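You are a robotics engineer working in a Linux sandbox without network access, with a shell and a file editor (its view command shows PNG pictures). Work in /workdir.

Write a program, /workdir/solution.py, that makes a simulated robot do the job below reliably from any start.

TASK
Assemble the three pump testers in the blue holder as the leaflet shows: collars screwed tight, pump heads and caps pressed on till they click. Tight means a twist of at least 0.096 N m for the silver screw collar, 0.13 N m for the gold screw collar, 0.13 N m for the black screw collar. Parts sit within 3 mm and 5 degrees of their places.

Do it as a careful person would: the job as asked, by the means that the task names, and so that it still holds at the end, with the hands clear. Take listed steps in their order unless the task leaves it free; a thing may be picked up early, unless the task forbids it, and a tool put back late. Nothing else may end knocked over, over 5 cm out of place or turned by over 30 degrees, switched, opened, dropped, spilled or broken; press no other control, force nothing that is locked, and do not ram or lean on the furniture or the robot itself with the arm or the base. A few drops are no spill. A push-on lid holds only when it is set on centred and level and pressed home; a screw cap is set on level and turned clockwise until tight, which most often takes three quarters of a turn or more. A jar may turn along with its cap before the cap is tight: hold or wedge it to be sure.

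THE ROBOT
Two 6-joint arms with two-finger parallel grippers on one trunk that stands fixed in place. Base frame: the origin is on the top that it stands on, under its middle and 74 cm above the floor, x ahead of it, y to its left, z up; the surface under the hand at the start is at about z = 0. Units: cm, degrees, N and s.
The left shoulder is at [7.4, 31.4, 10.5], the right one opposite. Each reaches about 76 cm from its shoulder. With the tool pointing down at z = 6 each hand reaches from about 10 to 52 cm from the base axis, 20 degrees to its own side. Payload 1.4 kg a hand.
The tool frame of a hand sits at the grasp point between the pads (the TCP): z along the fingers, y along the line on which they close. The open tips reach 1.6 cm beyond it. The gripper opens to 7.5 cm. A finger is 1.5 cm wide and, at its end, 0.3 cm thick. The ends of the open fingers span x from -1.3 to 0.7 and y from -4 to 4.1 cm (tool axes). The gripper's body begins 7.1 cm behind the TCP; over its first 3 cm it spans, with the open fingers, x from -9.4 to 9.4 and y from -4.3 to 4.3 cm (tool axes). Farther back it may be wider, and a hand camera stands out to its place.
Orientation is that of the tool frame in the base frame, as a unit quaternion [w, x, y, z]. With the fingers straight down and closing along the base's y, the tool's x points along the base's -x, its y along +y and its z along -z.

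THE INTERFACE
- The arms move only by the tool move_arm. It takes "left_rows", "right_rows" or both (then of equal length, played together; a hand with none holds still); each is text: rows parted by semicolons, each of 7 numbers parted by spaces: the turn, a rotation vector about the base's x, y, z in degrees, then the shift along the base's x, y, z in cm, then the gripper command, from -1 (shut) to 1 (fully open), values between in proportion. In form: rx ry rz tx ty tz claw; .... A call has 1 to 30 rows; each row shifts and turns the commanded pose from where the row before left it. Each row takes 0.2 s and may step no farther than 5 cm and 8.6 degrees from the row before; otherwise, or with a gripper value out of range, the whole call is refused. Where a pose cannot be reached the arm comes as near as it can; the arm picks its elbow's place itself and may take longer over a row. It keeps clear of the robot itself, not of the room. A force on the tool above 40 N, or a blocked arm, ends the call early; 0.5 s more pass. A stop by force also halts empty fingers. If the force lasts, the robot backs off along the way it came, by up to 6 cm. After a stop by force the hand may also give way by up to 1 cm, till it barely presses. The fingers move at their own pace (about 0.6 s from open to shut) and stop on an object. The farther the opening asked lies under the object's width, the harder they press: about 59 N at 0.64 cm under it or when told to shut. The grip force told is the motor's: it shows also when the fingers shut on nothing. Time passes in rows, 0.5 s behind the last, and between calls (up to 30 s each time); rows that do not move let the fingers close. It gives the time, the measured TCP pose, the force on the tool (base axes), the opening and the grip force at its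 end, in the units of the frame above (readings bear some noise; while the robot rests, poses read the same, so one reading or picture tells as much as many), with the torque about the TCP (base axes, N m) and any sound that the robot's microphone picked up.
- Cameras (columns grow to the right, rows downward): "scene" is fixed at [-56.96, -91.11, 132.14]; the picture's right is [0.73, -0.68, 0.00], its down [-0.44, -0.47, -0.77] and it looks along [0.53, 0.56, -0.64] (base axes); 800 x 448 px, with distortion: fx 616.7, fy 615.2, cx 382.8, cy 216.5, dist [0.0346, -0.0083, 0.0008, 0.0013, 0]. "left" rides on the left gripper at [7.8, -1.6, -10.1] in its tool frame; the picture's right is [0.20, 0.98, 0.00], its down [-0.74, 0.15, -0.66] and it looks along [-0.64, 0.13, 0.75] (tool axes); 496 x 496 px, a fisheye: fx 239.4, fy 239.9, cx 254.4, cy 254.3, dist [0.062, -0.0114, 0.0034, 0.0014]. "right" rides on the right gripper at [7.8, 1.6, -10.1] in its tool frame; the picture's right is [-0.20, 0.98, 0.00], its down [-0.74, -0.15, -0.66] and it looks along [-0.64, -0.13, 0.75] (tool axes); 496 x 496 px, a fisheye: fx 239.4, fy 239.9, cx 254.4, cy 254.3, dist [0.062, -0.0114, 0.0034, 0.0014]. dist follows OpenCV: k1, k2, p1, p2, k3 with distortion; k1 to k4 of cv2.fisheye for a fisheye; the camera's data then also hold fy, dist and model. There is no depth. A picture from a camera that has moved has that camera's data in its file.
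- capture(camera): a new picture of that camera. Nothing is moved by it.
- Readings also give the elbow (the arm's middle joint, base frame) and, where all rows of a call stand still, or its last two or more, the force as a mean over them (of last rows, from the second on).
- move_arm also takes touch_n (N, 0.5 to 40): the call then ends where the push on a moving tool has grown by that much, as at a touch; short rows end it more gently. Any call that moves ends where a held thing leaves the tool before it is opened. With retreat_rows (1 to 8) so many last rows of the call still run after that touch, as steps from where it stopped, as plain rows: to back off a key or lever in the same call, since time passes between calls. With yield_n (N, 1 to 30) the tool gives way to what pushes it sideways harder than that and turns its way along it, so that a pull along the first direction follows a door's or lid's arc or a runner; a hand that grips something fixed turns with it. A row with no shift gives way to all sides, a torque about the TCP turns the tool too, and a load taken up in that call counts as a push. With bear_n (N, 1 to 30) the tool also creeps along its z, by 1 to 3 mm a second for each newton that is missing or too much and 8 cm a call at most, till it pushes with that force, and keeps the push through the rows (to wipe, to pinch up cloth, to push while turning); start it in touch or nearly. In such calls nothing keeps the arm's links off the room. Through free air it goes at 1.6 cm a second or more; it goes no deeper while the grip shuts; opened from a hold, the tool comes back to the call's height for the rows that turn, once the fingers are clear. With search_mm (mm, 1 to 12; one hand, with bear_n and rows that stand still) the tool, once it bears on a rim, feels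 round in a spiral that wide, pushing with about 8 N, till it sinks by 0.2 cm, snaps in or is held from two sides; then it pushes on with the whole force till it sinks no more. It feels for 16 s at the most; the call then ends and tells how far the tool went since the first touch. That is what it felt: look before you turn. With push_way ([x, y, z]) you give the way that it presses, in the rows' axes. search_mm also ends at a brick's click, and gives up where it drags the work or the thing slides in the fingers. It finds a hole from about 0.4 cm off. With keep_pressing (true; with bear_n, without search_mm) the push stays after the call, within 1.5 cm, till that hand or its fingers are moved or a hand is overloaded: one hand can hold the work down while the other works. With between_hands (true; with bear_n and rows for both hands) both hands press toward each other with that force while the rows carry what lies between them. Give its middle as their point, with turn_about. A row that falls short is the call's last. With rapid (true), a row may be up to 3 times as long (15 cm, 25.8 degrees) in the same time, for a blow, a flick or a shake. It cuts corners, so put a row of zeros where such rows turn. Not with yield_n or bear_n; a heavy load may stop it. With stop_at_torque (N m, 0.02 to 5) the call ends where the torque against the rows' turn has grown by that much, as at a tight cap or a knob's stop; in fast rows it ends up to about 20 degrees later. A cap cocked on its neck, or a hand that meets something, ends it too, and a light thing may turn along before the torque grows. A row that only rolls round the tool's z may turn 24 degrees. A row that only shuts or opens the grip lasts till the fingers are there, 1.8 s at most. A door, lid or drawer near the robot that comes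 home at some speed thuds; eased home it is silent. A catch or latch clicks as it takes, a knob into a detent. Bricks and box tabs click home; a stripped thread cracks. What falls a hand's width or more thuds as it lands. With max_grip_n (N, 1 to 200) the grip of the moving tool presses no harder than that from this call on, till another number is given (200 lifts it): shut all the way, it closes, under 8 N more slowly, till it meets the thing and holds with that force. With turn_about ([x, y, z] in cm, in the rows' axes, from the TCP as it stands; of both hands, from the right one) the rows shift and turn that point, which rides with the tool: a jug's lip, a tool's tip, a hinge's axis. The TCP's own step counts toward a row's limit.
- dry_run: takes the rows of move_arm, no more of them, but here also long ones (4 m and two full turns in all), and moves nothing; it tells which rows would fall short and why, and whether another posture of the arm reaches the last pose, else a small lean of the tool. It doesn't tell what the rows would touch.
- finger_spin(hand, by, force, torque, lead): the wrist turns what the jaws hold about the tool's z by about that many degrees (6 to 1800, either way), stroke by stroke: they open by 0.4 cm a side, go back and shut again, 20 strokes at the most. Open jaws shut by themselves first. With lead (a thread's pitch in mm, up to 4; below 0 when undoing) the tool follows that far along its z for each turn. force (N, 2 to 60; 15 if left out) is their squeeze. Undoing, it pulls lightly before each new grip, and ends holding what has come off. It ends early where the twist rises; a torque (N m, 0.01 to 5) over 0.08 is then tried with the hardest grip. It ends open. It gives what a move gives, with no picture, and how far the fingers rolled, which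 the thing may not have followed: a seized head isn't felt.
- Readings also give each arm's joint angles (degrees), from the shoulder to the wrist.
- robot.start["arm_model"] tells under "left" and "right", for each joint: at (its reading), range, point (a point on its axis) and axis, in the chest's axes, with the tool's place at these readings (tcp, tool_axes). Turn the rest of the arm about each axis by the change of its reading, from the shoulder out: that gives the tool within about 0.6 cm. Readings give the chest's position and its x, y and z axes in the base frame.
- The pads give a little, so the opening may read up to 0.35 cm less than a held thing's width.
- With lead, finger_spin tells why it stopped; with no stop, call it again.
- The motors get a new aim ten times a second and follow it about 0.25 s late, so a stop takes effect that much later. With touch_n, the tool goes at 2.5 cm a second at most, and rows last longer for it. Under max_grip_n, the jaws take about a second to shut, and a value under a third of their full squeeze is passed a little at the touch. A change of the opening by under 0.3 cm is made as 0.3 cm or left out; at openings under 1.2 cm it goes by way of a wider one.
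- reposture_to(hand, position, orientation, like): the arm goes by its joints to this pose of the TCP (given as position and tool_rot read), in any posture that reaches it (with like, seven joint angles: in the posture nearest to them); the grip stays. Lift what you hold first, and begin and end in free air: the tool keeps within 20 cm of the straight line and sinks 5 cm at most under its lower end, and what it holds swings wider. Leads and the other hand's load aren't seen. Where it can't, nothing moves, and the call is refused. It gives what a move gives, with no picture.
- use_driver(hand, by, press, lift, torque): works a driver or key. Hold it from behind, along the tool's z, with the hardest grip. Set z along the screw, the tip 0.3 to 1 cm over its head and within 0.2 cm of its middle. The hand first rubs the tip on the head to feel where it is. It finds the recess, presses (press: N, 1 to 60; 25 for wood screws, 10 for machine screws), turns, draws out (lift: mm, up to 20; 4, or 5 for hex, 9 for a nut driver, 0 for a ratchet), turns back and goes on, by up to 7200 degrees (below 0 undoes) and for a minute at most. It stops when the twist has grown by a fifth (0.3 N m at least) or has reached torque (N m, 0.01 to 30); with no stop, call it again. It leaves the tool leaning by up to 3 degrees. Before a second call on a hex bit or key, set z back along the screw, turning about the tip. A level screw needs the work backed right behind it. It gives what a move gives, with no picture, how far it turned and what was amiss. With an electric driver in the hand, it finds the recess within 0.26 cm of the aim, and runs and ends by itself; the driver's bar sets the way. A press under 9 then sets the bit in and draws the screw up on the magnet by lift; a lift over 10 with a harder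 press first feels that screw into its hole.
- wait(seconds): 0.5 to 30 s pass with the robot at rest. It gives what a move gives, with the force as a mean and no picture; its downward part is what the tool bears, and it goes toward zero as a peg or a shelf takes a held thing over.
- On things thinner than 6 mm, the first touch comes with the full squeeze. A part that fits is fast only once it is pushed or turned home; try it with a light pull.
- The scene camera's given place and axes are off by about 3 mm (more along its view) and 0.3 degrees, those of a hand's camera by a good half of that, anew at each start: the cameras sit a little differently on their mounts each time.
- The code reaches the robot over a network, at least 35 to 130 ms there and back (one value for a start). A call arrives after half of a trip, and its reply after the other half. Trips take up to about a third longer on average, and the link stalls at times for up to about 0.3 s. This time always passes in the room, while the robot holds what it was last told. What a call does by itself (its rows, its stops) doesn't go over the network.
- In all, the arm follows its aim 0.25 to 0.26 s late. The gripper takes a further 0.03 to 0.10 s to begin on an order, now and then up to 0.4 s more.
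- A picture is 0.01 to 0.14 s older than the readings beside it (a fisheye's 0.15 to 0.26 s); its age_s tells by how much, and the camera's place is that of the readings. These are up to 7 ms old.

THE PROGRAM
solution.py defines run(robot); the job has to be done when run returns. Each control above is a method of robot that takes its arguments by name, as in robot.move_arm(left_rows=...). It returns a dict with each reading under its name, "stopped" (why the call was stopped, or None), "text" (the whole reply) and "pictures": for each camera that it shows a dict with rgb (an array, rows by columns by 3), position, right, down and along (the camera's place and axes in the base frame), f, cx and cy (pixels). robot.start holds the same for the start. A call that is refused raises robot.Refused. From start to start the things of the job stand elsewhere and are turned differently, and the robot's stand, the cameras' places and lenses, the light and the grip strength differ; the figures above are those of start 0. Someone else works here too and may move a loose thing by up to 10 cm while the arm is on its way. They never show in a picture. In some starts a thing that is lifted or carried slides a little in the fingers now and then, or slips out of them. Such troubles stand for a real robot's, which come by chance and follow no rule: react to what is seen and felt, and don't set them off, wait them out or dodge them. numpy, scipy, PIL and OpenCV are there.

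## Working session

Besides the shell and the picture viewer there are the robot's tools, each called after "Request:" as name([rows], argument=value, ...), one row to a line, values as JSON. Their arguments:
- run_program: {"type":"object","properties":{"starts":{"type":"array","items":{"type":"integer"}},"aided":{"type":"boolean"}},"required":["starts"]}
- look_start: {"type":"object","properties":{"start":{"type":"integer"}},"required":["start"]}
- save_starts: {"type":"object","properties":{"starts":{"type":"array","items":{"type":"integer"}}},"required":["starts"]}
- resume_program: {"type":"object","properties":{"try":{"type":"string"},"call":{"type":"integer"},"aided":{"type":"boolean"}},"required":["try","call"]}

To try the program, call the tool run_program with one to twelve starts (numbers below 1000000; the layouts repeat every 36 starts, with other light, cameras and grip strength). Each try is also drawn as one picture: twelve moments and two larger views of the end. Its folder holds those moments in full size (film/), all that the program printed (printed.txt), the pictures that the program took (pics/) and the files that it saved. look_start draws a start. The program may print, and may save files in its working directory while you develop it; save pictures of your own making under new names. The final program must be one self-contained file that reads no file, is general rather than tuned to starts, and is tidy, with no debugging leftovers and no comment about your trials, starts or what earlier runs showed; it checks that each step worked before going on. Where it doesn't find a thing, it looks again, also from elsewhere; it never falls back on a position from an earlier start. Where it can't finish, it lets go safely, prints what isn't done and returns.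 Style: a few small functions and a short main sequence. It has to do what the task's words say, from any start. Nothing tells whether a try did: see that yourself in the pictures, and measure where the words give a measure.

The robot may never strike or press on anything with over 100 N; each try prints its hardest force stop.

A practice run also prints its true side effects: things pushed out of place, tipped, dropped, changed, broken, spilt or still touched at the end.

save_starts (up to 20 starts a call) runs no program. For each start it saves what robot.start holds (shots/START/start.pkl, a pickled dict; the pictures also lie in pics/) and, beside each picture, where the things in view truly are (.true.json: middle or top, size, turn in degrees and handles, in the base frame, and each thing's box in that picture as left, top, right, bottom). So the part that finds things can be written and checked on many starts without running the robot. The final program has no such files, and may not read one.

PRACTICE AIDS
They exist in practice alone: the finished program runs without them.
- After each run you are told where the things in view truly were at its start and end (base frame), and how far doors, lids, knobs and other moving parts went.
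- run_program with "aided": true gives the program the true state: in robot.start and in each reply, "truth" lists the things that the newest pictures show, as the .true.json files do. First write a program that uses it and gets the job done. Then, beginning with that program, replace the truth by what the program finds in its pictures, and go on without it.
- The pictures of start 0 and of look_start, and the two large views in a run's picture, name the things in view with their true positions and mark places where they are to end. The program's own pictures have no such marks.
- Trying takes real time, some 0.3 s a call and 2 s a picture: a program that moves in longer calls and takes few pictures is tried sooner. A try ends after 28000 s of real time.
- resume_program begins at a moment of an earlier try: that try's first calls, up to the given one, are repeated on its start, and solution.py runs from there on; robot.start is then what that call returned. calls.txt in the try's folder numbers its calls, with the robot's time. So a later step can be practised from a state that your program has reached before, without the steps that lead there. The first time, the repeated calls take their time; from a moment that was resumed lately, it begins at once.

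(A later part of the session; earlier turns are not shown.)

```bash
cd /workdir; ls; wc -l src/*.py core.py; cat solution.py
```

```text
__pycache__
a.txt
aid.py
b.txt
build.sh
cal1.py
cell0.pkl
cell19.pkl
cell33.pkl
cell6.pkl
cell8.pkl
cell8r.pkl
cells
chk.py
core.py
crop.py
db.py
dev.py
dev_solution.py
drop.py
dv.py
e1.py
e2.py
e3.py
e4.py
ed.py
edges.pkl
eps.py
fake.py
final_v1.py
geo.py
harness_solution.py
hold.py
j1.py
j2.py
j3.py
j4.py
j5.py
k1.py
k2.py
k3.py
k4.py
k5.py
k6.py
k7.py
k8.py
k9.py
kin.py
m1.py
m2.py
m3.py
m4.py
mem.txt
mkviews.py
mont.py
n1.py
n2.py
n3.py
n4.py
n5.py
n6.py
o1.txt
o2.txt
ov.py
p1.py
p1_030_start62.pkl
p1_031_start52.pkl
p2.py
p3.py
p3_030_start62.pkl
p3_031_start52.pkl
p4.py
p5.py
p6.py
pa1.py
pa2.py
pa3.py
pa4.py
pa5.py
pics
plotl.py
poses.pkl
poses2.pkl
q1.py
q2.py
q3.py
q4.py
q5.py
r1.py
r1a.pkl
r1b.pkl
r2.py
r3.py
r4.py
raw.py
runs
s1.pkl
s1.py
s10.py
s11.py
s12.py
s13.py
s14.py
s15.py
s16.pkl
s16.py
s17.py
s18.py
s19.py
s2.py
s20.py
s21.py
s22.py
s23.py
s24.py
s25.pkl
s25.py
s26.py
s27.py
s28.py
s29.py
s3.pkl
s3.py
s30.py
s31.py
s32.py
s4.pkl
s4.py
s5.py
s6.py
s7.py
s8.py
s9.py
seg.py
shots
shotsdb.py
solution.py
src
src_old1
src_old10
src_old11
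src_old12
src_old13
src_old2
src_old3
src_old4
src_old5
src_old6
src_old7
src_old8
src_old9
start0
t1.py
t2.py
t3.py
t4.py
t5.py
t6.py
t7.py
t8.py
t9.py
tb.py
tr.py
truth.py
u1.py
u10.py
u11.py
u12.py
u13.py
u2.py
u3.py
u4.py
u5.py
u6.py
u7.py
u8.py
u9.py
v
views.pkl
w1.py
w10.pkl
w10.py
w11.py
w12.py
w13.py
w14.py
w15.py
w2.py
w3.py
w4.py
w5.py
w6.py
w7.py
w8.py
w9.py
xp.py
z1.py
z10.py
z2.py
z3.py
z4.py
z5.pkl
z5.py
z6.py
z7.py
z8.py
z9.py
   332 src/a_base.py
   326 src/b_arm.py
   335 src/c_cell.py
   196 src/d_parts.py
   306 src/e_sight.py
   201 src/f_plan.py
   391 src/g_skills.py
   163 src/h_main.py
  2250 core.py
  4500 total
import sys;sys.path.insert(0,'/workdir')
import core,tr,drop
drop.S.update(kinds=(),upto='bottle')
run=tr.guard(core.run)
```

```bash
cd /workdir; cat src/a_base.py
```

```text
"""Assemble the three pump testers in the blue holder, step by step as the leaflet shows.

Both arms first calibrate themselves by looking at the holder. The loose parts are found with
the hand cameras, looked at again just before each grasp, and checked after each step.
Units: cm, radians, N. Joint angles follow the right arm's sign convention for both arms.
"""
import re
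from dataclasses import dataclass, field
from itertools import combinations, islice, product

import cv2
import numpy as np
from scipy.ndimage import maximum_filter
from scipy.optimize import linear_sum_assignment
from scipy.sparse.csgraph import dijkstra
from scipy.spatial.transform import Rotation

DEG = np.pi / 180
UP = np.array([0.0, 0.0, 1.0])
RANDOM = np.random.default_rng(0)


class Trouble(Exception):
    """A step did not work out."""


class Hopeless(Exception):
    """There is no use in trying again."""


# ---------------------------------------------------------------- geometry

def turn(axis, angle):
    """Rotation matrices about the coordinate axis 0, 1 or 2."""
    angle = np.asarray(angle, float)
    i, j = (axis + 1) % 3, (axis + 2) % 3
    R = np.zeros(angle.shape + (3, 3))
    R[..., axis, axis] = 1
    R[..., i, i] = R[..., j, j] = np.cos(angle)
    R[..., j, i], R[..., i, j] = np.sin(angle), -np.sin(angle)
    return R


def exp(vector):
    return Rotation.from_rotvec(vector).as_matrix()


def log(R):
    return Rotation.from_matrix(R).as_rotvec()


def norm(v):
    return np.linalg.norm(v, axis=-1)


def unit(v):
    return v / np.maximum(norm(v), 1e-12)[..., None]


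def vec(*values):
    return np.array(values, float)


def sideways(shift):
    """A shift as a motion (shift, turn)."""
    return np.r_[shift, 0, 0, 0]


def grid(*axes):
    return np.array(list(product(*axes)), float)


def solve(residual, x, sigma, centre=None, robust=None, rounds=4):
    """Gauss-Newton with a Gaussian prior and Cauchy weights; gives x and its information."""
    centre = x if centre is None else centre
    for _ in range(rounds):
        r = residual(x)
        J = np.array([(residual(x + step) - r) * 1e3 for step in np.diag(sigma) * 1e-3]).T
        weight = 1 / (1 + (r / robust) ** 2) if robust else np.ones(len(r))
        H = (J.T * weight) @ J + np.eye(len(x))
        x = x - sigma * np.linalg.solve(H, J.T @ (weight * r) + (x - centre) / sigma)
    return x, H / np.outer(sigma, sigma)


# ---------------------------------------------------------------- kinematics

SIDE = {"left": 1, "right": -1}
DOWN = np.diag([-1.0, 1.0, -1.0])
LOWEST = vec(-140, -80, 12, -85, 22, -118) * DEG
HIGHEST = vec(140, 110, 168, 88, 158, 118) * DEG
UPPER_ARM, FOREARM, WRIST, TOOL = 26.4, vec(24.5, 0, 6), 7.4, vec(4.4, 0, 16.626)


def links(shoulder, q):
    """Origins and axes of the six links; the last are those of the tool."""
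    q1, q2, q3, q4, q5, q6 = np.moveaxis(q, -1, 0)
    R1 = turn(2, q1)
    R2, R3, R4 = (R1 @ turn(1, a) for a in (q2, q2 + q3 - np.pi / 2, q2 + q3 + q4 - np.pi))
    R5 = R4 @ turn(0, np.pi / 2 - q5)
    R6 = R5 @ DOWN @ turn(2, q6)
    steps = [np.broadcast_to(shoulder, R1.shape[:-1]), R1 @ vec(2, 0, 0),
             R2 @ UP * UPPER_ARM, R3 @ FOREARM, -R4 @ UP * WRIST, R6 @ TOOL]
    return np.cumsum(steps, axis=0), [R1, R2, R3, R4, R5, R6]


def forward(shoulder, q):
    P, R = links(shoulder, q)
    return P[5], R[5]


def inverse(shoulder, p, R):
    """Joint angles for tool poses; NaN where the arm is too short."""
    w = p - R @ TOOL - shoulder
    q1 = np.arctan2(w[..., 1], w[..., 0])
    local = turn(2, -q1) @ R
    pitch = np.arctan2(-local[..., 0, 2], -local[..., 2, 2])
    q5 = np.arccos(np.clip(local[..., 1, 2], -1, 1))
    rest = DOWN @ turn(0, q5 - np.pi / 2) @ turn(1, -pitch) @ local
    out = np.hypot(w[..., 0], w[..., 1]) - 2 + WRIST * np.sin(pitch)
    up = w[..., 2] + WRIST * np.cos(pitch)
    a, b = UPPER_ARM, norm(FOREARM)
    with np.errstate(invalid="ignore"):
        bend = np.arccos((out ** 2 + up ** 2 - a * a - b * b) / (2 * a * b))
    q2 = np.arctan2(out, up) - np.arctan2(b * np.sin(bend), a + b * np.cos(bend))
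    q3 = bend + np.arctan2(FOREARM[2], FOREARM[0])
    q6 = np.arctan2(rest[..., 1, 0], rest[..., 0, 0])
    return np.stack([q1, q2, q3, pitch + np.pi - q2 - q3, q5, q6], -1)


def jacobian(q, point=np.zeros(3)):
    """How a point of the tool shifts, and how the tool turns, with each joint."""
    P, R = links(np.zeros(3), q)
    axes = np.array([R[0][..., 2], *[R[1][..., 1]] * 3, -R[3][..., 0], R[5][..., 2]])
    shifts = np.cross(axes, P[5] + R[5] @ point - P[[0, 1, 2, 3, 4, 4]])
    return np.moveaxis(np.concatenate([shifts, axes], -1), 0, -1)


def gravity(q):
    """Rough torques of the arm's weight on its four middle joints (N m)."""
    P, R = links(np.zeros(3), q)
    masses = [(1.5, (P[1] + P[2]) / 2), (1.0, (P[2] + P[3]) / 2), (0.8, P[4] + R[3] @ vec(3, 0, 1)),
              (0.55, P[4] + R[5] @ vec(0.5, 0, 7))]
    axes = [R[0][..., 1]] * 3 + [-R[3][..., 0]]
    moments = [sum(0.098 * m * (at - P[j + 1]) for m, at in masses[j:]) for j in range(4)]
    return np.stack([(np.cross(UP, moment) * axis).sum(-1) for moment, axis in zip(moments, axes)], -1)


def attitude(yaw, tilt, roll=0.0):
    """Tool axes tilted from straight down toward `yaw`; the fingers close level but for the roll."""
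    return turn(2, yaw) @ turn(0, roll) @ turn(1, -np.asarray(tilt)) @ DOWN


# ---------------------------------------------------------------- collision model

FINGER = np.array([(x, y, z, r) for z, y, r, xs in (
    (1.35, 0.15, 0.27, (-0.35, 0.4)), (0.5, 0.25, 0.45, (-0.9, 0.3)), (-0.6, 0.3, 0.5, (-1.7, -0.7, 0.3)),
    (-2, 0.6, 0.8, (-2.5, -1.3, 0)), (-3.7, 0.9, 1.15, (-3.6, -1.9, -0.2)),
    (-5.7, 1.2, 1.6, (-5.4, -3, -0.5)), (-6.9, 1.2, 1.4, (-8,))) for x in xs])
PALM = np.array([(x, y, -8.4, 2.2) for x in (-7.4, -4.4, -1.2) for y in (-2.6, 0, 2.6)]
                + [(-4.4, 0, z, 3.2) for z in (-12, -15.5)])
BOOM = np.array([(1.5, -0.7, -12.6, 1.2), (5, -1.2, -12.5, 1.2), (8.4, -1.6, -10.8, 1.7), (10.3, -1.6, -12.3, 2.1)])
COLUMN = 4.4  # radius of an arm's foot
LIMBS = {1: [(0, 0, z, 4.6) for z in (9, 15, 21, 26.4)], 2: [(x, 0, 6, 4.2) for x in (4, 10, 16, 21)],
         3: [(0, 0, 0, 4.5), (3.5, 0, -2.5, 3.5), (4.5, 0, -7.4, 3.5), (7.3, 0, -7.4, 3.6)]}


def hand_balls(side, opening):
    finger = FINGER + vec(0, opening / 2, 0, 0)
    return np.vstack([BOOM * vec(1, side, 1, 1), finger, finger * vec(1, -1, 1, 1), PALM])


def arm_balls(shoulder, q, hand):
    """Centres (n, balls, 3) and radii of the balls that cover the limbs and then the hand."""
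    P, R = links(shoulder, q)
    sets = [(k, np.array(balls)) for k, balls in LIMBS.items()] + [(5, hand)]
    centres = [P[k][:, None] + balls[:, :3] @ R[k].transpose(0, 2, 1) for k, balls in sets]
    return np.concatenate(centres, 1), np.concatenate([balls[:, 3] for _, balls in sets])


@dataclass
class Solid:
    """A box whose upright edges are rounded by `radius`; with no width it is a cylinder."""
    centre: np.ndarray
    half: np.ndarray
    radius: float = 0.0
    R: np.ndarray = field(default_factory=lambda: np.eye(3))

    def distance(self, points):
        d = np.abs((points - self.centre) @ self.R) - self.half
        flat = np.hypot(np.maximum(d[..., 0], 0), np.maximum(d[..., 1], 0)) - self.radius
        return np.hypot(np.maximum(flat, 0), np.maximum(d[..., 2], 0))

    def moved(self, p, R):
        return Solid(p + R @ self.centre, self.half, self.radius, R @ self.R)


def box(low, high):
    return Solid(np.add(low, high) / 2, np.subtract(high, low) / 2)


def post(x, y, radius, top, foot=0.0):
    return Solid(vec(x, y, (foot + top) / 2), vec(0, 0, (top - foot) / 2), radius)


def clearance(shoulder, q, hand, solids):
    """How far the arm stays from the solids, the table and itself, at each posture."""
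    centres, radii = arm_balls(shoulder, q, hand)
    limbs = sum(map(len, LIMBS.values()))
    free = ((centres[..., 2] - radii) * np.where(radii < 0.5, 5, 1.4)).min(1)
    column = post(*shoulder[:2], COLUMN, 14)
    free = np.minimum(free, (column.distance(centres[:, limbs:]) - radii[limbs:]).min(1))
    between = norm(centres[:, limbs + 2:, None][:, ::2] - centres[:, None, :8])
    free = np.minimum(free, 1 + 2 * (between - radii[limbs + 2::2, None] - radii[:8]).min((1, 2)))
    low, high = centres.min((0, 1)) - 8, centres.max((0, 1)) + 8
    for solid in solids:
        if norm(solid.centre - np.clip(solid.centre, low, high)) < norm(solid.half) + solid.radius:
            free = np.minimum(free, (solid.distance(centres) - radii).min(1))
    return free


# The controller keeps a hand clear of both arms. Roughly, it sees the hand as these balls, and
# the arms as rows of (link, solid, skin); the last row counts for the other arm only.
GUARDED_FINGER = np.array([(-0.4, -1.7, 0.45, 1.7), (0.55, -0.45, 1.2, 0.85), (-2.5, 0.65, 0.05, 0.25),
                           (-3.6, 0.6, -1.15, 0.35), (-4.75, 0.05, -2.8, 0.95)])
GUARDED_PALM = np.array([(-7.75, 2.55, -6.55, 2.55), (-4.2, 2.1, -6.35, 2.75), (0.05, 3.35, -5.65, 1.45),
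                         (-0.25, 1.85, -3.05, 1.9), (-0.7, 3.15, -7.85, 1.7), (-4.6, 0.3, -14.1, 3.3)])
GUARDED_BOOM = np.array([(8.8, -2.2, -9.55, 1.4), (11.05, -2.25, -13.85, 1.4), (8, -0.35, -10.7, 0.55)])
KEEP_OUT = ((0, Solid(vec(-0.1, 0, -8.15), vec(0.45, 7.35, 3.1), 3.4), 0), (1, Solid(vec(0.9, 0, -0.5), vec(0, 0, 0.2)), 5.25),
            (1, Solid(vec(2.6, 0, -0.1), vec(1.15, 0, 0.75), 1.5), 1.05), (2, Solid(vec(0.35, 0, 13.3), vec(0.5, 1.4, 13)), 1.9),
            (2, Solid(vec(0.2, 0, 26.2), vec(0, 2.1, 0)), 3.6), (3, Solid(vec(11.8, 0, 6), vec(12, 1, 0)), 3.1))
PARKED = vec(55, -42, 120, 55, 90, 0) * DEG


def parked(side):
    return PARKED * vec(side, 1, 1, 1, 1, 1)


def allowed_room(side, motors, opening):
    """About how far a hand stays from where the controller stops it, at its own arm or at the other, parked one."""
    half = np.vstack([GUARDED_FINGER + vec(0, opening / 2, 0, 0), GUARDED_PALM])
    hand = np.vstack([half, half * vec(1, -1, 1, 1), GUARDED_BOOM * vec(1, side, 1, 1)])
    p, R = forward(np.zeros(3), motors)
    centres, room = p[:, None] + hand[:, :3] @ R.transpose(0, 2, 1), []
    for points, posture, rows in (centres, motors, KEEP_OUT[:-1]), (centres + vec(0, 60 * side, 0), parked(-side)[None], KEEP_OUT):
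        P, R = links(np.zeros(3), posture)
        local = [points] + [(points - P[k][:, None]) @ R[k] for k in range(3)]
        room += [(solid.distance(local[link]) - hand[:, 3]).min(1) - skin for link, solid, skin in rows]
    return np.min(room, 0)


STAND = [post(0, 0, 5.3, 11), Solid(vec(-7.5, 0, 33), vec(0, 0, 25), 4, turn(1, -0.32)),
         box((2.4, 20, 0), (9.6, 40, 0.5)), box((2.4, -40, 0), (9.6, -20, 0.5))]


# ---------------------------------------------------------------- cameras

class View:
    """A hand camera's picture with its fisheye lens and the pose (R, t) from which it was taken."""

    def __init__(self, picture):
        self.rgb = np.asarray(picture["rgb"], np.float32)
        self.R = np.array([picture[key] for key in ("right", "down", "along")]).T
        self.t = np.array(picture["position"], float)
        self.focal, self.middle = vec(picture["f"], picture["fy"]), vec(picture["cx"], picture["cy"])
        self.bend, self.field, self.wood = [*picture["dist"][3::-1], 1], None, None

    def lens(self, X):
        """Pixels of points in the camera's own frame."""
        r = np.hypot(X[..., 0], X[..., 1]) + 1e-9
        angle = np.arctan2(r, X[..., 2])
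        return X[..., :2] * (angle * np.polyval(self.bend, angle * angle) / r)[..., None] * self.focal + self.middle

    def project(self, points):
        return self.lens((points - self.t) @ self.R)

    def rays(self, pixels):
        """Directions of pixels in the camera's own frame."""
        flat = (pixels - self.middle) / self.focal
        angle = bent = norm(flat)
        for _ in range(10):
            angle = bent / np.polyval(self.bend, angle * angle)
        return np.concatenate([unit(flat) * np.sin(angle)[..., None], np.cos(angle)[..., None]], -1)


def sample(image, pixels):
    """Values of an image at pixels of any shape; zero outside."""
    flat = pixels.reshape(-1, 2).astype(np.float32)
    padded = np.resize(flat, (len(flat) // 1024 + 1, 1024, 2))
    values = cv2.remap(image, padded, None, cv2.INTER_LINEAR)
    return values.reshape(-1, *image.shape[2:])[:len(flat)].reshape(*pixels.shape[:-1], *image.shape[2:])


def blueness(rgb):
    return (rgb[..., 2] - rgb[..., 0]) / (rgb[..., 2] + rgb[..., 0] + 12)


def outline(corners, counts, inward=1):
    """Edge marks round a flat polygon: rows of (point, direction along, direction to the inside)."""
    corners = np.array(corners, float)
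    normal = unit(np.cross(corners[1] - corners[0], corners[2] - corners[1]))
    marks = []
    for a, b, n in zip(corners, np.roll(corners, -1, 0), counts):
        along = unit(b - a)
        marks += [(a + (b - a) * (i + 1) / (n + 1), along, inward * np.cross(normal, along)) for i in range(n)]
    return np.array(marks)


def rectangle(x0, x1, y0, y1, z):
    return [(x0, y0, z), (x1, y0, z), (x1, y1, z), (x0, y1, z)]


def edge_normals(view, marks):
    """Pixels of edge marks (in the camera's frame) and the image normals that point inside."""
    at = view.lens(marks[:, 0])
    along, inside = (view.lens(marks[:, 0] + 0.01 * marks[:, i]) - at for i in (1, 2))
    normal = unit(along[:, ::-1] * vec(-1, 1))
    return at, normal * np.where((normal * inside).sum(1) < 0, -1, 1)[:, None]


def profiles(image, at, normal, reach):
    """Image values along the normals, in quarter pixels from -reach - 2 to reach + 2."""
    steps = np.arange(-reach - 2, reach + 2.01, 0.25)
    line = at[:, None] + steps[:, None] * normal[:, None]
    return np.mean([sample(image, line + k * (normal[:, ::-1] * vec(-1, 1))[:, None]) for k in (-0.8, 0, 0.8)], 0)


def steepest(strength, reach):
    """Place (pixels along the normal) and height of the peak of each row of edge strengths."""
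    k = np.clip(strength.argmax(1), 1, strength.shape[1] - 2)
    a, b, c = (strength[np.arange(len(k)), k + i] for i in (-1, 0, 1))
    offset = (k + np.clip(0.5 * (a - c) / (a - 2 * b + c - 1e-6), -1, 1)) / 4 - reach
    return offset, np.where(np.abs(offset) < reach - 0.3, b, 0)
```

```bash
cd /workdir; cat src/b_arm.py
```

```text
# ---------------------------------------------------------------- one arm

# A calibration holds the joints' zero and scale errors, their sag per N m, the turn and the
# shift of the camera on its mount, and the shift of the shoulder.
CALIBRATION_MEAN = np.r_[np.zeros(12), vec(0.05, 0.2, 0.2, 0.6) * DEG, np.zeros(9)]
CALIBRATION_SIGMA = np.r_[[2.5 * DEG] * 6, 0.002, 0.008, [0.004] * 3, 0.002, vec(0.05, 0.15, 0.3, 0.4) * DEG,
                          [0.2 * DEG] * 3, [0.16] * 3, 0.8, 0.4, 0.5]
FULL_OPENING = 7.5
GRIP = vec(0, 0, 0.9)  # the point between the fingertips that holds a part
STIFFNESS = vec(80, 80, 80, 10, 10, 10)  # N m per radian
LEVERS = vec(36, 34, 30, 20, 20, 13)  # about how many cm the hand moves per radian
SIGNS = grid([1], *[(1, -1)] * 5)
PRESSES = range(6, 43, 3)
FADE = (2.4, 2.05, 1.7, 1.4, 1.15, 0.9, 0.7, 0)  # how a tremor dies away, in units of the friction


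def friction(q):
    """How far friction can keep each joint from its aim."""
    return (vec(0.28, 0.3, 0.3, 0.65, 0.54, 0.43) + 0.065 * np.r_[0, np.abs(gravity(q)[:2]), 0, 0, 0]) * DEG


class Arm:
    """Moves one arm through true tool poses, which its calibration links to the motors' angles."""

    def __init__(self, robot, name):
        self.robot, self.name, self.side = robot, name, SIDE[name]
        self.nominal, self.calibration = vec(6, 30 * self.side, 10.5), CALIBRATION_MEAN.copy()
        self.opening, self.part, self.held, self.held_width = FULL_OPENING, None, None, 0.0
        self.bias, self.doubt, self.clicked, self.adrift = np.zeros(6), 1.0, False, False
        self.read(robot.start)
        self.aim = self.motors.copy()
        p, R = forward(self.nominal, self.motors)
        lens = View(robot.start["pictures"][name])
        self.mount = R.T @ (lens.t - p), R.T @ lens.R

    def read(self, reply):
        """Takes a reply's readings; the tool's pose refines the coarsely rounded joint angles."""
        self.reply, self.width = reply, reply[self.name + "_width"]
        self.clicked |= bool(re.search("snap|click", str(reply.get("heard"))))
        self.force = np.array(reply[self.name + "_contact_force"])
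        self.moment = np.array(reply[self.name + "_moment"])
        q = np.delete(reply[self.name + "_joint angles"], 2) * DEG
        if self.side > 0:
            q = q * vec(-1, 1, 1, 1, -1, -1) + vec(0, 0, 0, 0, np.pi, 0)
        J = jacobian(q)[:3]
        miss = reply[self.name + "_position"] - forward(self.nominal, q)[0]
        self.motors = q + J.T @ np.linalg.solve(J @ J.T + 400 * np.eye(3), miss)

    @property
    def shoulder(self):
        return self.nominal + self.calibration[22:]

    @staticmethod
    def error(q, calibration):
        sag = gravity(q) * calibration[12:16]
        return calibration[:6] + (q - (LOWEST + HIGHEST) / 2) * calibration[6:12] + sag @ np.eye(6)[1:5]

    @property
    def is_parked(self):
        return np.abs(self.joints() - parked(self.side)).max() < 8 * DEG

    def joints(self):
        return self.motors + self.error(self.motors, self.calibration)

    def pose(self):
        return forward(self.shoulder, self.joints())

    def to_motors(self, q):
        return q - self.error(q - self.error(q, self.calibration), self.calibration)

    def camera_mount(self, calibration=None):
        calibration = self.calibration if calibration is None else calibration
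        return self.mount[0] + calibration[19:22], self.mount[1] @ exp(calibration[16:19])

    def camera(self, motors, calibration):
        p, R = forward(self.nominal + calibration[22:], motors + self.error(motors, calibration))
        t, M = self.camera_mount(calibration)
        return R @ M, p + R @ t

    def look(self):
        self.read(self.robot.wait(seconds=0.5))
        view = View(self.robot.capture(camera=self.name)["pictures"][self.name])
        view.arm, view.motors, view.width, view.edges = self, self.motors, self.width, []
        view.R, view.t = self.camera(self.motors, self.calibration)
        return view

    def hold(self, part):
        """Notes how a part sits in the fingers now; `held` is a copy of it in the tool's frame."""
        p, R = self.pose()
        self.part, self.held, self.held_width = part, part.placed(-p @ R, R.T), self.width

    def bringing(self, goal, height=0.0):
        """The tool's pose that brings the held part to a height above a goal."""
        R = goal.R @ self.held.R.T
        return goal.p - R @ self.held.p + height * UP, R

    @property
    def tip(self):
        return self.held.p if self.part else GRIP

    @property
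    def span(self):
        return max(self.opening, self.width)

    def clearance(self, q, solids):
        """How far postures keep the arm, with what it holds, from the solids and from the controller's limits."""
        hand = np.vstack([hand_balls(self.side, self.span)] + ([self.held.balls()] if self.part else []))
        return np.minimum(clearance(self.shoulder, q, hand, solids), 1.3 * allowed_room(self.side, self.to_motors(q), self.span))

    def slack(self, q):
        """How far postures stay from the joints' ends and from the stretched elbow (radians)."""
        motors = self.to_motors(q)
        slack = np.minimum(motors - LOWEST, HIGHEST - motors).min(-1)
        return np.nan_to_num(np.minimum(slack, motors[..., 2] - 32 * DEG), nan=-1) - 1.5 * DEG

    def strength(self, q, opening):
        """How hard postures can press down before their aims lie where the controller does not follow them."""
        motors, bearing, able, strength = self.to_motors(q), self.bearing(q, 1), True, np.zeros(len(q))
        for force in PRESSES:
            aims = motors + self.bias + force * bearing
            able &= norm(forward(self.nominal, aims)[0] - forward(self.nominal, motors)[0]) < 10.8
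            able &= (np.minimum(aims - LOWEST, HIGHEST - aims).min(-1) > -2 * DEG) & (allowed_room(self.side, aims, opening) > 0)
            strength[able] = force
        return strength

    def send(self, aims, **options):
        """Plays motor aims as rows; tells whether the arm was stopped."""
        stopped = any(self.call(aims[i:i + 30], options) for i in range(0, len(aims), 30))
        if part := self.part:
            part.go(self.held.placed(*self.pose()))
            if self.width < self.held_width - 0.4:
                self.part = None
                raise part.lost("slipped out of the fingers", fell=True)
        return stopped

    def rows(self, aims, opening):
        """The steps from the present aim through more aims, and the argument that tells them to the robot."""
        p, R = forward(self.nominal, np.vstack([self.aim, aims]))
        steps = np.c_[log(R[1:] @ R[:-1].transpose(0, 2, 1)) / DEG, np.diff(p, axis=0)]
        claw = np.clip(2 * opening / FULL_OPENING - 1, -1, 1)
        return steps, {self.name + "_rows": ";".join(" ".join(f"{v:.4f}" for v in (*step, claw)) for step in steps)}

    def barred(self, aims, opening):
        """The numbers of the aims at which a dry run has the arm meet the robot itself."""
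        tight = np.argsort(allowed_room(self.side, aims, opening))[:16]
        tried = np.unique(np.r_[tight, np.linspace(0, len(aims) - 1, 14).astype(int)]) if len(aims) > 30 else np.arange(len(aims))
        try:
            text = self.robot.dry_run(**self.rows(aims[tried], opening)[1])["text"]
        except self.robot.Refused:
            return []
        short = re.search(r"short: row ([\d, ]+)[^(]*\([^)]*would meet", text)
        return [tried[int(k) - 1] for k in re.findall(r"\d+", short[1])] if short else []

    def call(self, aims, options):
        """Makes one call of rows, and keeps track of where it leaves the motors' aim."""
        path, (steps, rows) = np.vstack([self.aim, aims]), self.rows(aims, self.opening)
        try:
            self.read(self.robot.move_arm(**rows, **options))
        except self.robot.Refused as refusal:
            raise Trouble(f"a move was refused: {refusal}") from refusal
        self.aim = self.motors + self.bias if self.reply["stopped"] else path[-1]
        if short := re.search(r"out of reach.*row (\d+):.*by ([\d.]+) cm and ([\d.]+) deg", self.reply["text"]):
            k, shift, angle = int(short[1]), float(short[2]), float(short[3])
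            lack = (shift + 0.2 * angle) / (norm(steps[k - 1, 3:]) + 0.2 * norm(steps[k - 1, :3]) + 1e-9)
            self.aim = path[k] + min(lack, 1) * (path[k - 1] - path[k])
        stopped = bool(short or self.reply["stopped"])
        self.adrift |= stopped or allowed_room(self.side, path, self.span).min() < 0.4
        return stopped

    def play(self, aims, pace=3.5, rest=1):
        """Runs through motor aims in rows no longer than `pace` cm, then rests."""
        path = np.vstack([self.aim, aims])
        p, R = forward(self.shoulder, path)
        turns = norm(log(R[1:] @ R[:-1].transpose(0, 2, 1))) / DEG
        effort = np.maximum(norm(np.diff(p, axis=0)) / pace, turns / min(7.5, 3 * pace))
        along = np.r_[0, np.cumsum(effort + 1e-9)]
        marks = np.linspace(0, along[-1], int(np.ceil(along[-1])) + 1)[1:]
        rows = np.array([np.interp(marks, along, joint) for joint in path.T]).T
        return self.send(np.vstack([rows] + [path[-1]] * rest))

    def swing(self, q):
        """Goes to motor angles by a straight line in the joints."""
        return self.play(np.linspace(self.aim, q, 40)[1:])

    def bearing(self, q, force):
        """How far the aims have to lie off for the tip to press down."""
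        return -force / 100 * jacobian(q, self.tip)[..., 2, :] / STIFFNESS

    def aims_to(self, p, R, pace, force):
        """Motor aims along a straight line to a true pose, where the tip presses down with a force."""
        q = self.to_motors(inverse(self.shoulder, p, R))
        if np.isfinite(q).all():
            (p0, p1), (R0, R1) = forward(self.nominal, np.array([self.aim, q + self.bias + self.bearing(q, force)]))
            rows = int(max(norm(p1 - p0) / pace, norm(log(R1 @ R0.T)) / (2 * DEG))) + 1
            s = np.linspace(0, 1, rows + 1)[1:, None]
            q = inverse(self.nominal, p0 + s * (p1 - p0), exp(s * log(R1 @ R0.T)) @ R0)
        if np.isnan(q).any():
            raise Trouble("a straight move leaves the arm's reach")
        return np.clip(q, LOWEST, HIGHEST)

    def tremble(self, aims, fade):
        """Plays aims with a tremor on them, which frees the joints from their friction."""
        J, tremors = jacobian(aims[-1], self.tip), SIGNS * friction(aims[-1])
        tremor = tremors[np.argmin(norm(tremors @ J.T * vec(1, 1, 1, 6, 6, 6)))]
        tremor *= min(1, 1.3 * DEG / norm(J[3:] @ tremor))
        swing = np.r_[[2.0] * len(aims), fade]
        swing[1::2] *= -1
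        for share in (1, 0.5, 0.2):
            path = np.clip(np.vstack([aims] + [aims[-1]] * len(fade)) + share * swing[:, None] * tremor, LOWEST, HIGHEST)
            if allowed_room(self.side, path, self.span).min() > 1.2 or not self.barred(path, self.opening):
                break
        return self.send(path)

    def line(self, p, R, pace=0.9, force=0.0, fade=FADE):
        return self.tremble(self.aims_to(p, R, pace, force), fade)

    def push(self, p, R, force):
        return self.send(self.aims_to(p, R, 0.9, force))

    def orbit(self, axis, p, R, start, end, force=0.0):
        """Takes the tool, from a pose turned by `start`, round an upright axis through a point."""
        T = turn(2, np.linspace(start, end, int(abs(end - start) / (3 * DEG)) + 3))
        q = self.to_motors(inverse(self.shoulder, axis + T @ (p - axis), T @ R))
        lead = np.tanh(np.gradient(q, axis=0) / abs(end - start) * len(q) * 60) * friction(q[-1])
        aims = q + self.bias + lead + self.bearing(q, force)
        return self.play(np.clip(aims, LOWEST, HIGHEST), 2.5, 0)

    def regain(self):
        """Stops and the controller's limits leave the motors' aim unknown; at rest in free air, the joints show it."""
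        if self.adrift:
            self.tremble(self.aim[None], FADE)
            self.aim, self.bias, self.doubt, self.adrift = self.motors, np.zeros(6), 1.0, False

    def lift(self, height):
        """Goes straight up, as far as the arm reaches."""
        p, R = self.pose()
        places = p + np.linspace(0, height, 9)[:, None] * UP
        places = places[self.slack(inverse(self.shoulder, places, R)) > -DEG]
        if len(places):
            self.line(places[-1], R, fade=[0])
        self.regain()

    def miss(self, p, R):
        """The shift of the tip and the turn that are lacking to a pose of the tool."""
        p0, R0 = self.pose()
        return np.r_[p + R @ self.tip - p0 - R0 @ self.tip, log(R @ R0.T)]

    def settle(self, p, R, within=0.07, tries=4):
        """In free air, brings the tip onto its place, and learns by how much the joints rest off their aims."""
        for _ in range(tries):
            if self.line(p, R):
                break
            miss = self.miss(p, R)
            bias = self.bias + self.doubt * np.clip(np.linalg.solve(jacobian(self.joints(), self.tip), miss), -DEG, DEG)
            self.bias, self.doubt = np.clip(bias, -DEG, DEG), 0.5
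            self.aim = self.aim + self.bias - bias  # more than that means that the aim is not where it was thought
            if norm(miss * vec(1, 1, 0.4, 4, 4, 4)) < within:
                break
        self.adrift |= norm(self.miss(p, R)[:3]) > 0.5

    def grip(self, opening, force=None):
        """Sets the opening; shutting is done with a limit on the force."""
        self.opening, self.part = opening, None if opening else self.part
        self.send([self.aim] * (4 if force else 2), **({"max_grip_n": force} if force else {}))

    def waypoints(self, ends):
        """Postures above two postures and, at random, above the way between them."""
        share = np.r_[[0, 1] * 3, RANDOM.uniform(0, 1, 400)][:, None]
        p, R = forward(self.shoulder, ends[0] + share * (ends[1] - ends[0]))
        p[:6, 2] += (3, 3, 6, 6, 10, 10)
        p[6:] += np.c_[RANDOM.normal(0, 7, (400, 2)), RANDOM.uniform(0, 1, 400) * np.maximum(32 - p[6:, 2], 3)]
        R[6:] = turn(2, RANDOM.normal(0, 0.4, 400)) @ R[6:]
        q = inverse(self.shoulder, p, R)
        q = q[np.isfinite(q).all(1)]
        return np.clip(q, LOWEST + 8 * DEG, HIGHEST - 8 * DEG)

    def route(self, goal, solids, margin):
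        """Motor aims along a free way to a posture, from a lazily checked road map; or None."""
        ends = np.array([self.joints(), goal])
        at_ends = self.clearance(ends, solids)

        def free(q):
            need = [np.maximum(room - 0.3 + 0.25 * norm((q - end) * LEVERS), min(room - 0.05, 0)) for end, room in zip(ends, at_ends)]
            return (upright(q) > lowest) & (self.clearance(q, solids) >= np.minimum(np.minimum(*need), margin))

        def upright(q):
            full = self.part and self.part.kind == "bottle"
            return forward(self.shoulder, q)[1][:, 2] @ self.held.R[:, 2] if full else np.ones(len(q))

        def leg(i, j):
            if (i, j) not in legs:
                steps = np.linspace(nodes[i], nodes[j], int(length[i, j] / 1.2) + 3)[1:]
                legs[i, j] = np.clip(self.to_motors(steps) + self.bias, LOWEST, HIGHEST) if free(steps[:-1]).all() else None
            return legs[i, j]

        lowest = upright(ends).min() - 0.1
        nodes = self.waypoints(ends)
        nodes = np.vstack([ends, nodes[free(nodes)][:80]])
        length, legs, dry_runs = norm((nodes[:, None] - nodes) * LEVERS), {}, 0
        for _ in range(300):
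            before = dijkstra(length + 4 * (length > 0), indices=1, return_predecessors=True)[1]
            if before[0] < 0 or dry_runs > 12:
                break
            way = [(0, before[0])]
            while (i := way[-1][1]) != 1:
                way.append((i, before[i]))
            if not (blocked := next((pair for pair in way if leg(*pair) is None), None)):
                aims, dry_runs = np.vstack([legs[pair] for pair in way]), dry_runs + 1
                if not (barred := self.barred(aims, self.opening)):
                    return aims
                blocked = [pair for pair in way for _ in legs[pair]][barred[0]]
            length[blocked] = length[blocked[::-1]] = 0
        return None

    def travel(self, p, R, solids):
        self.regain()
        for margin in (2.2, 1.3, 0.7):
            aims = self.route(inverse(self.shoulder, p, R), solids, margin)
            if aims is not None:
                self.doubt = 1.0
                if self.play(aims, 3.5 if margin > 2 else 2) and (self.reply["stopped"] or norm(self.miss(p, R)[:3]) > 1.5):
                    raise Trouble(f"the {self.name} arm was stopped on its way")
                return
        raise Trouble(f"no free way for the {self.name} arm")
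```

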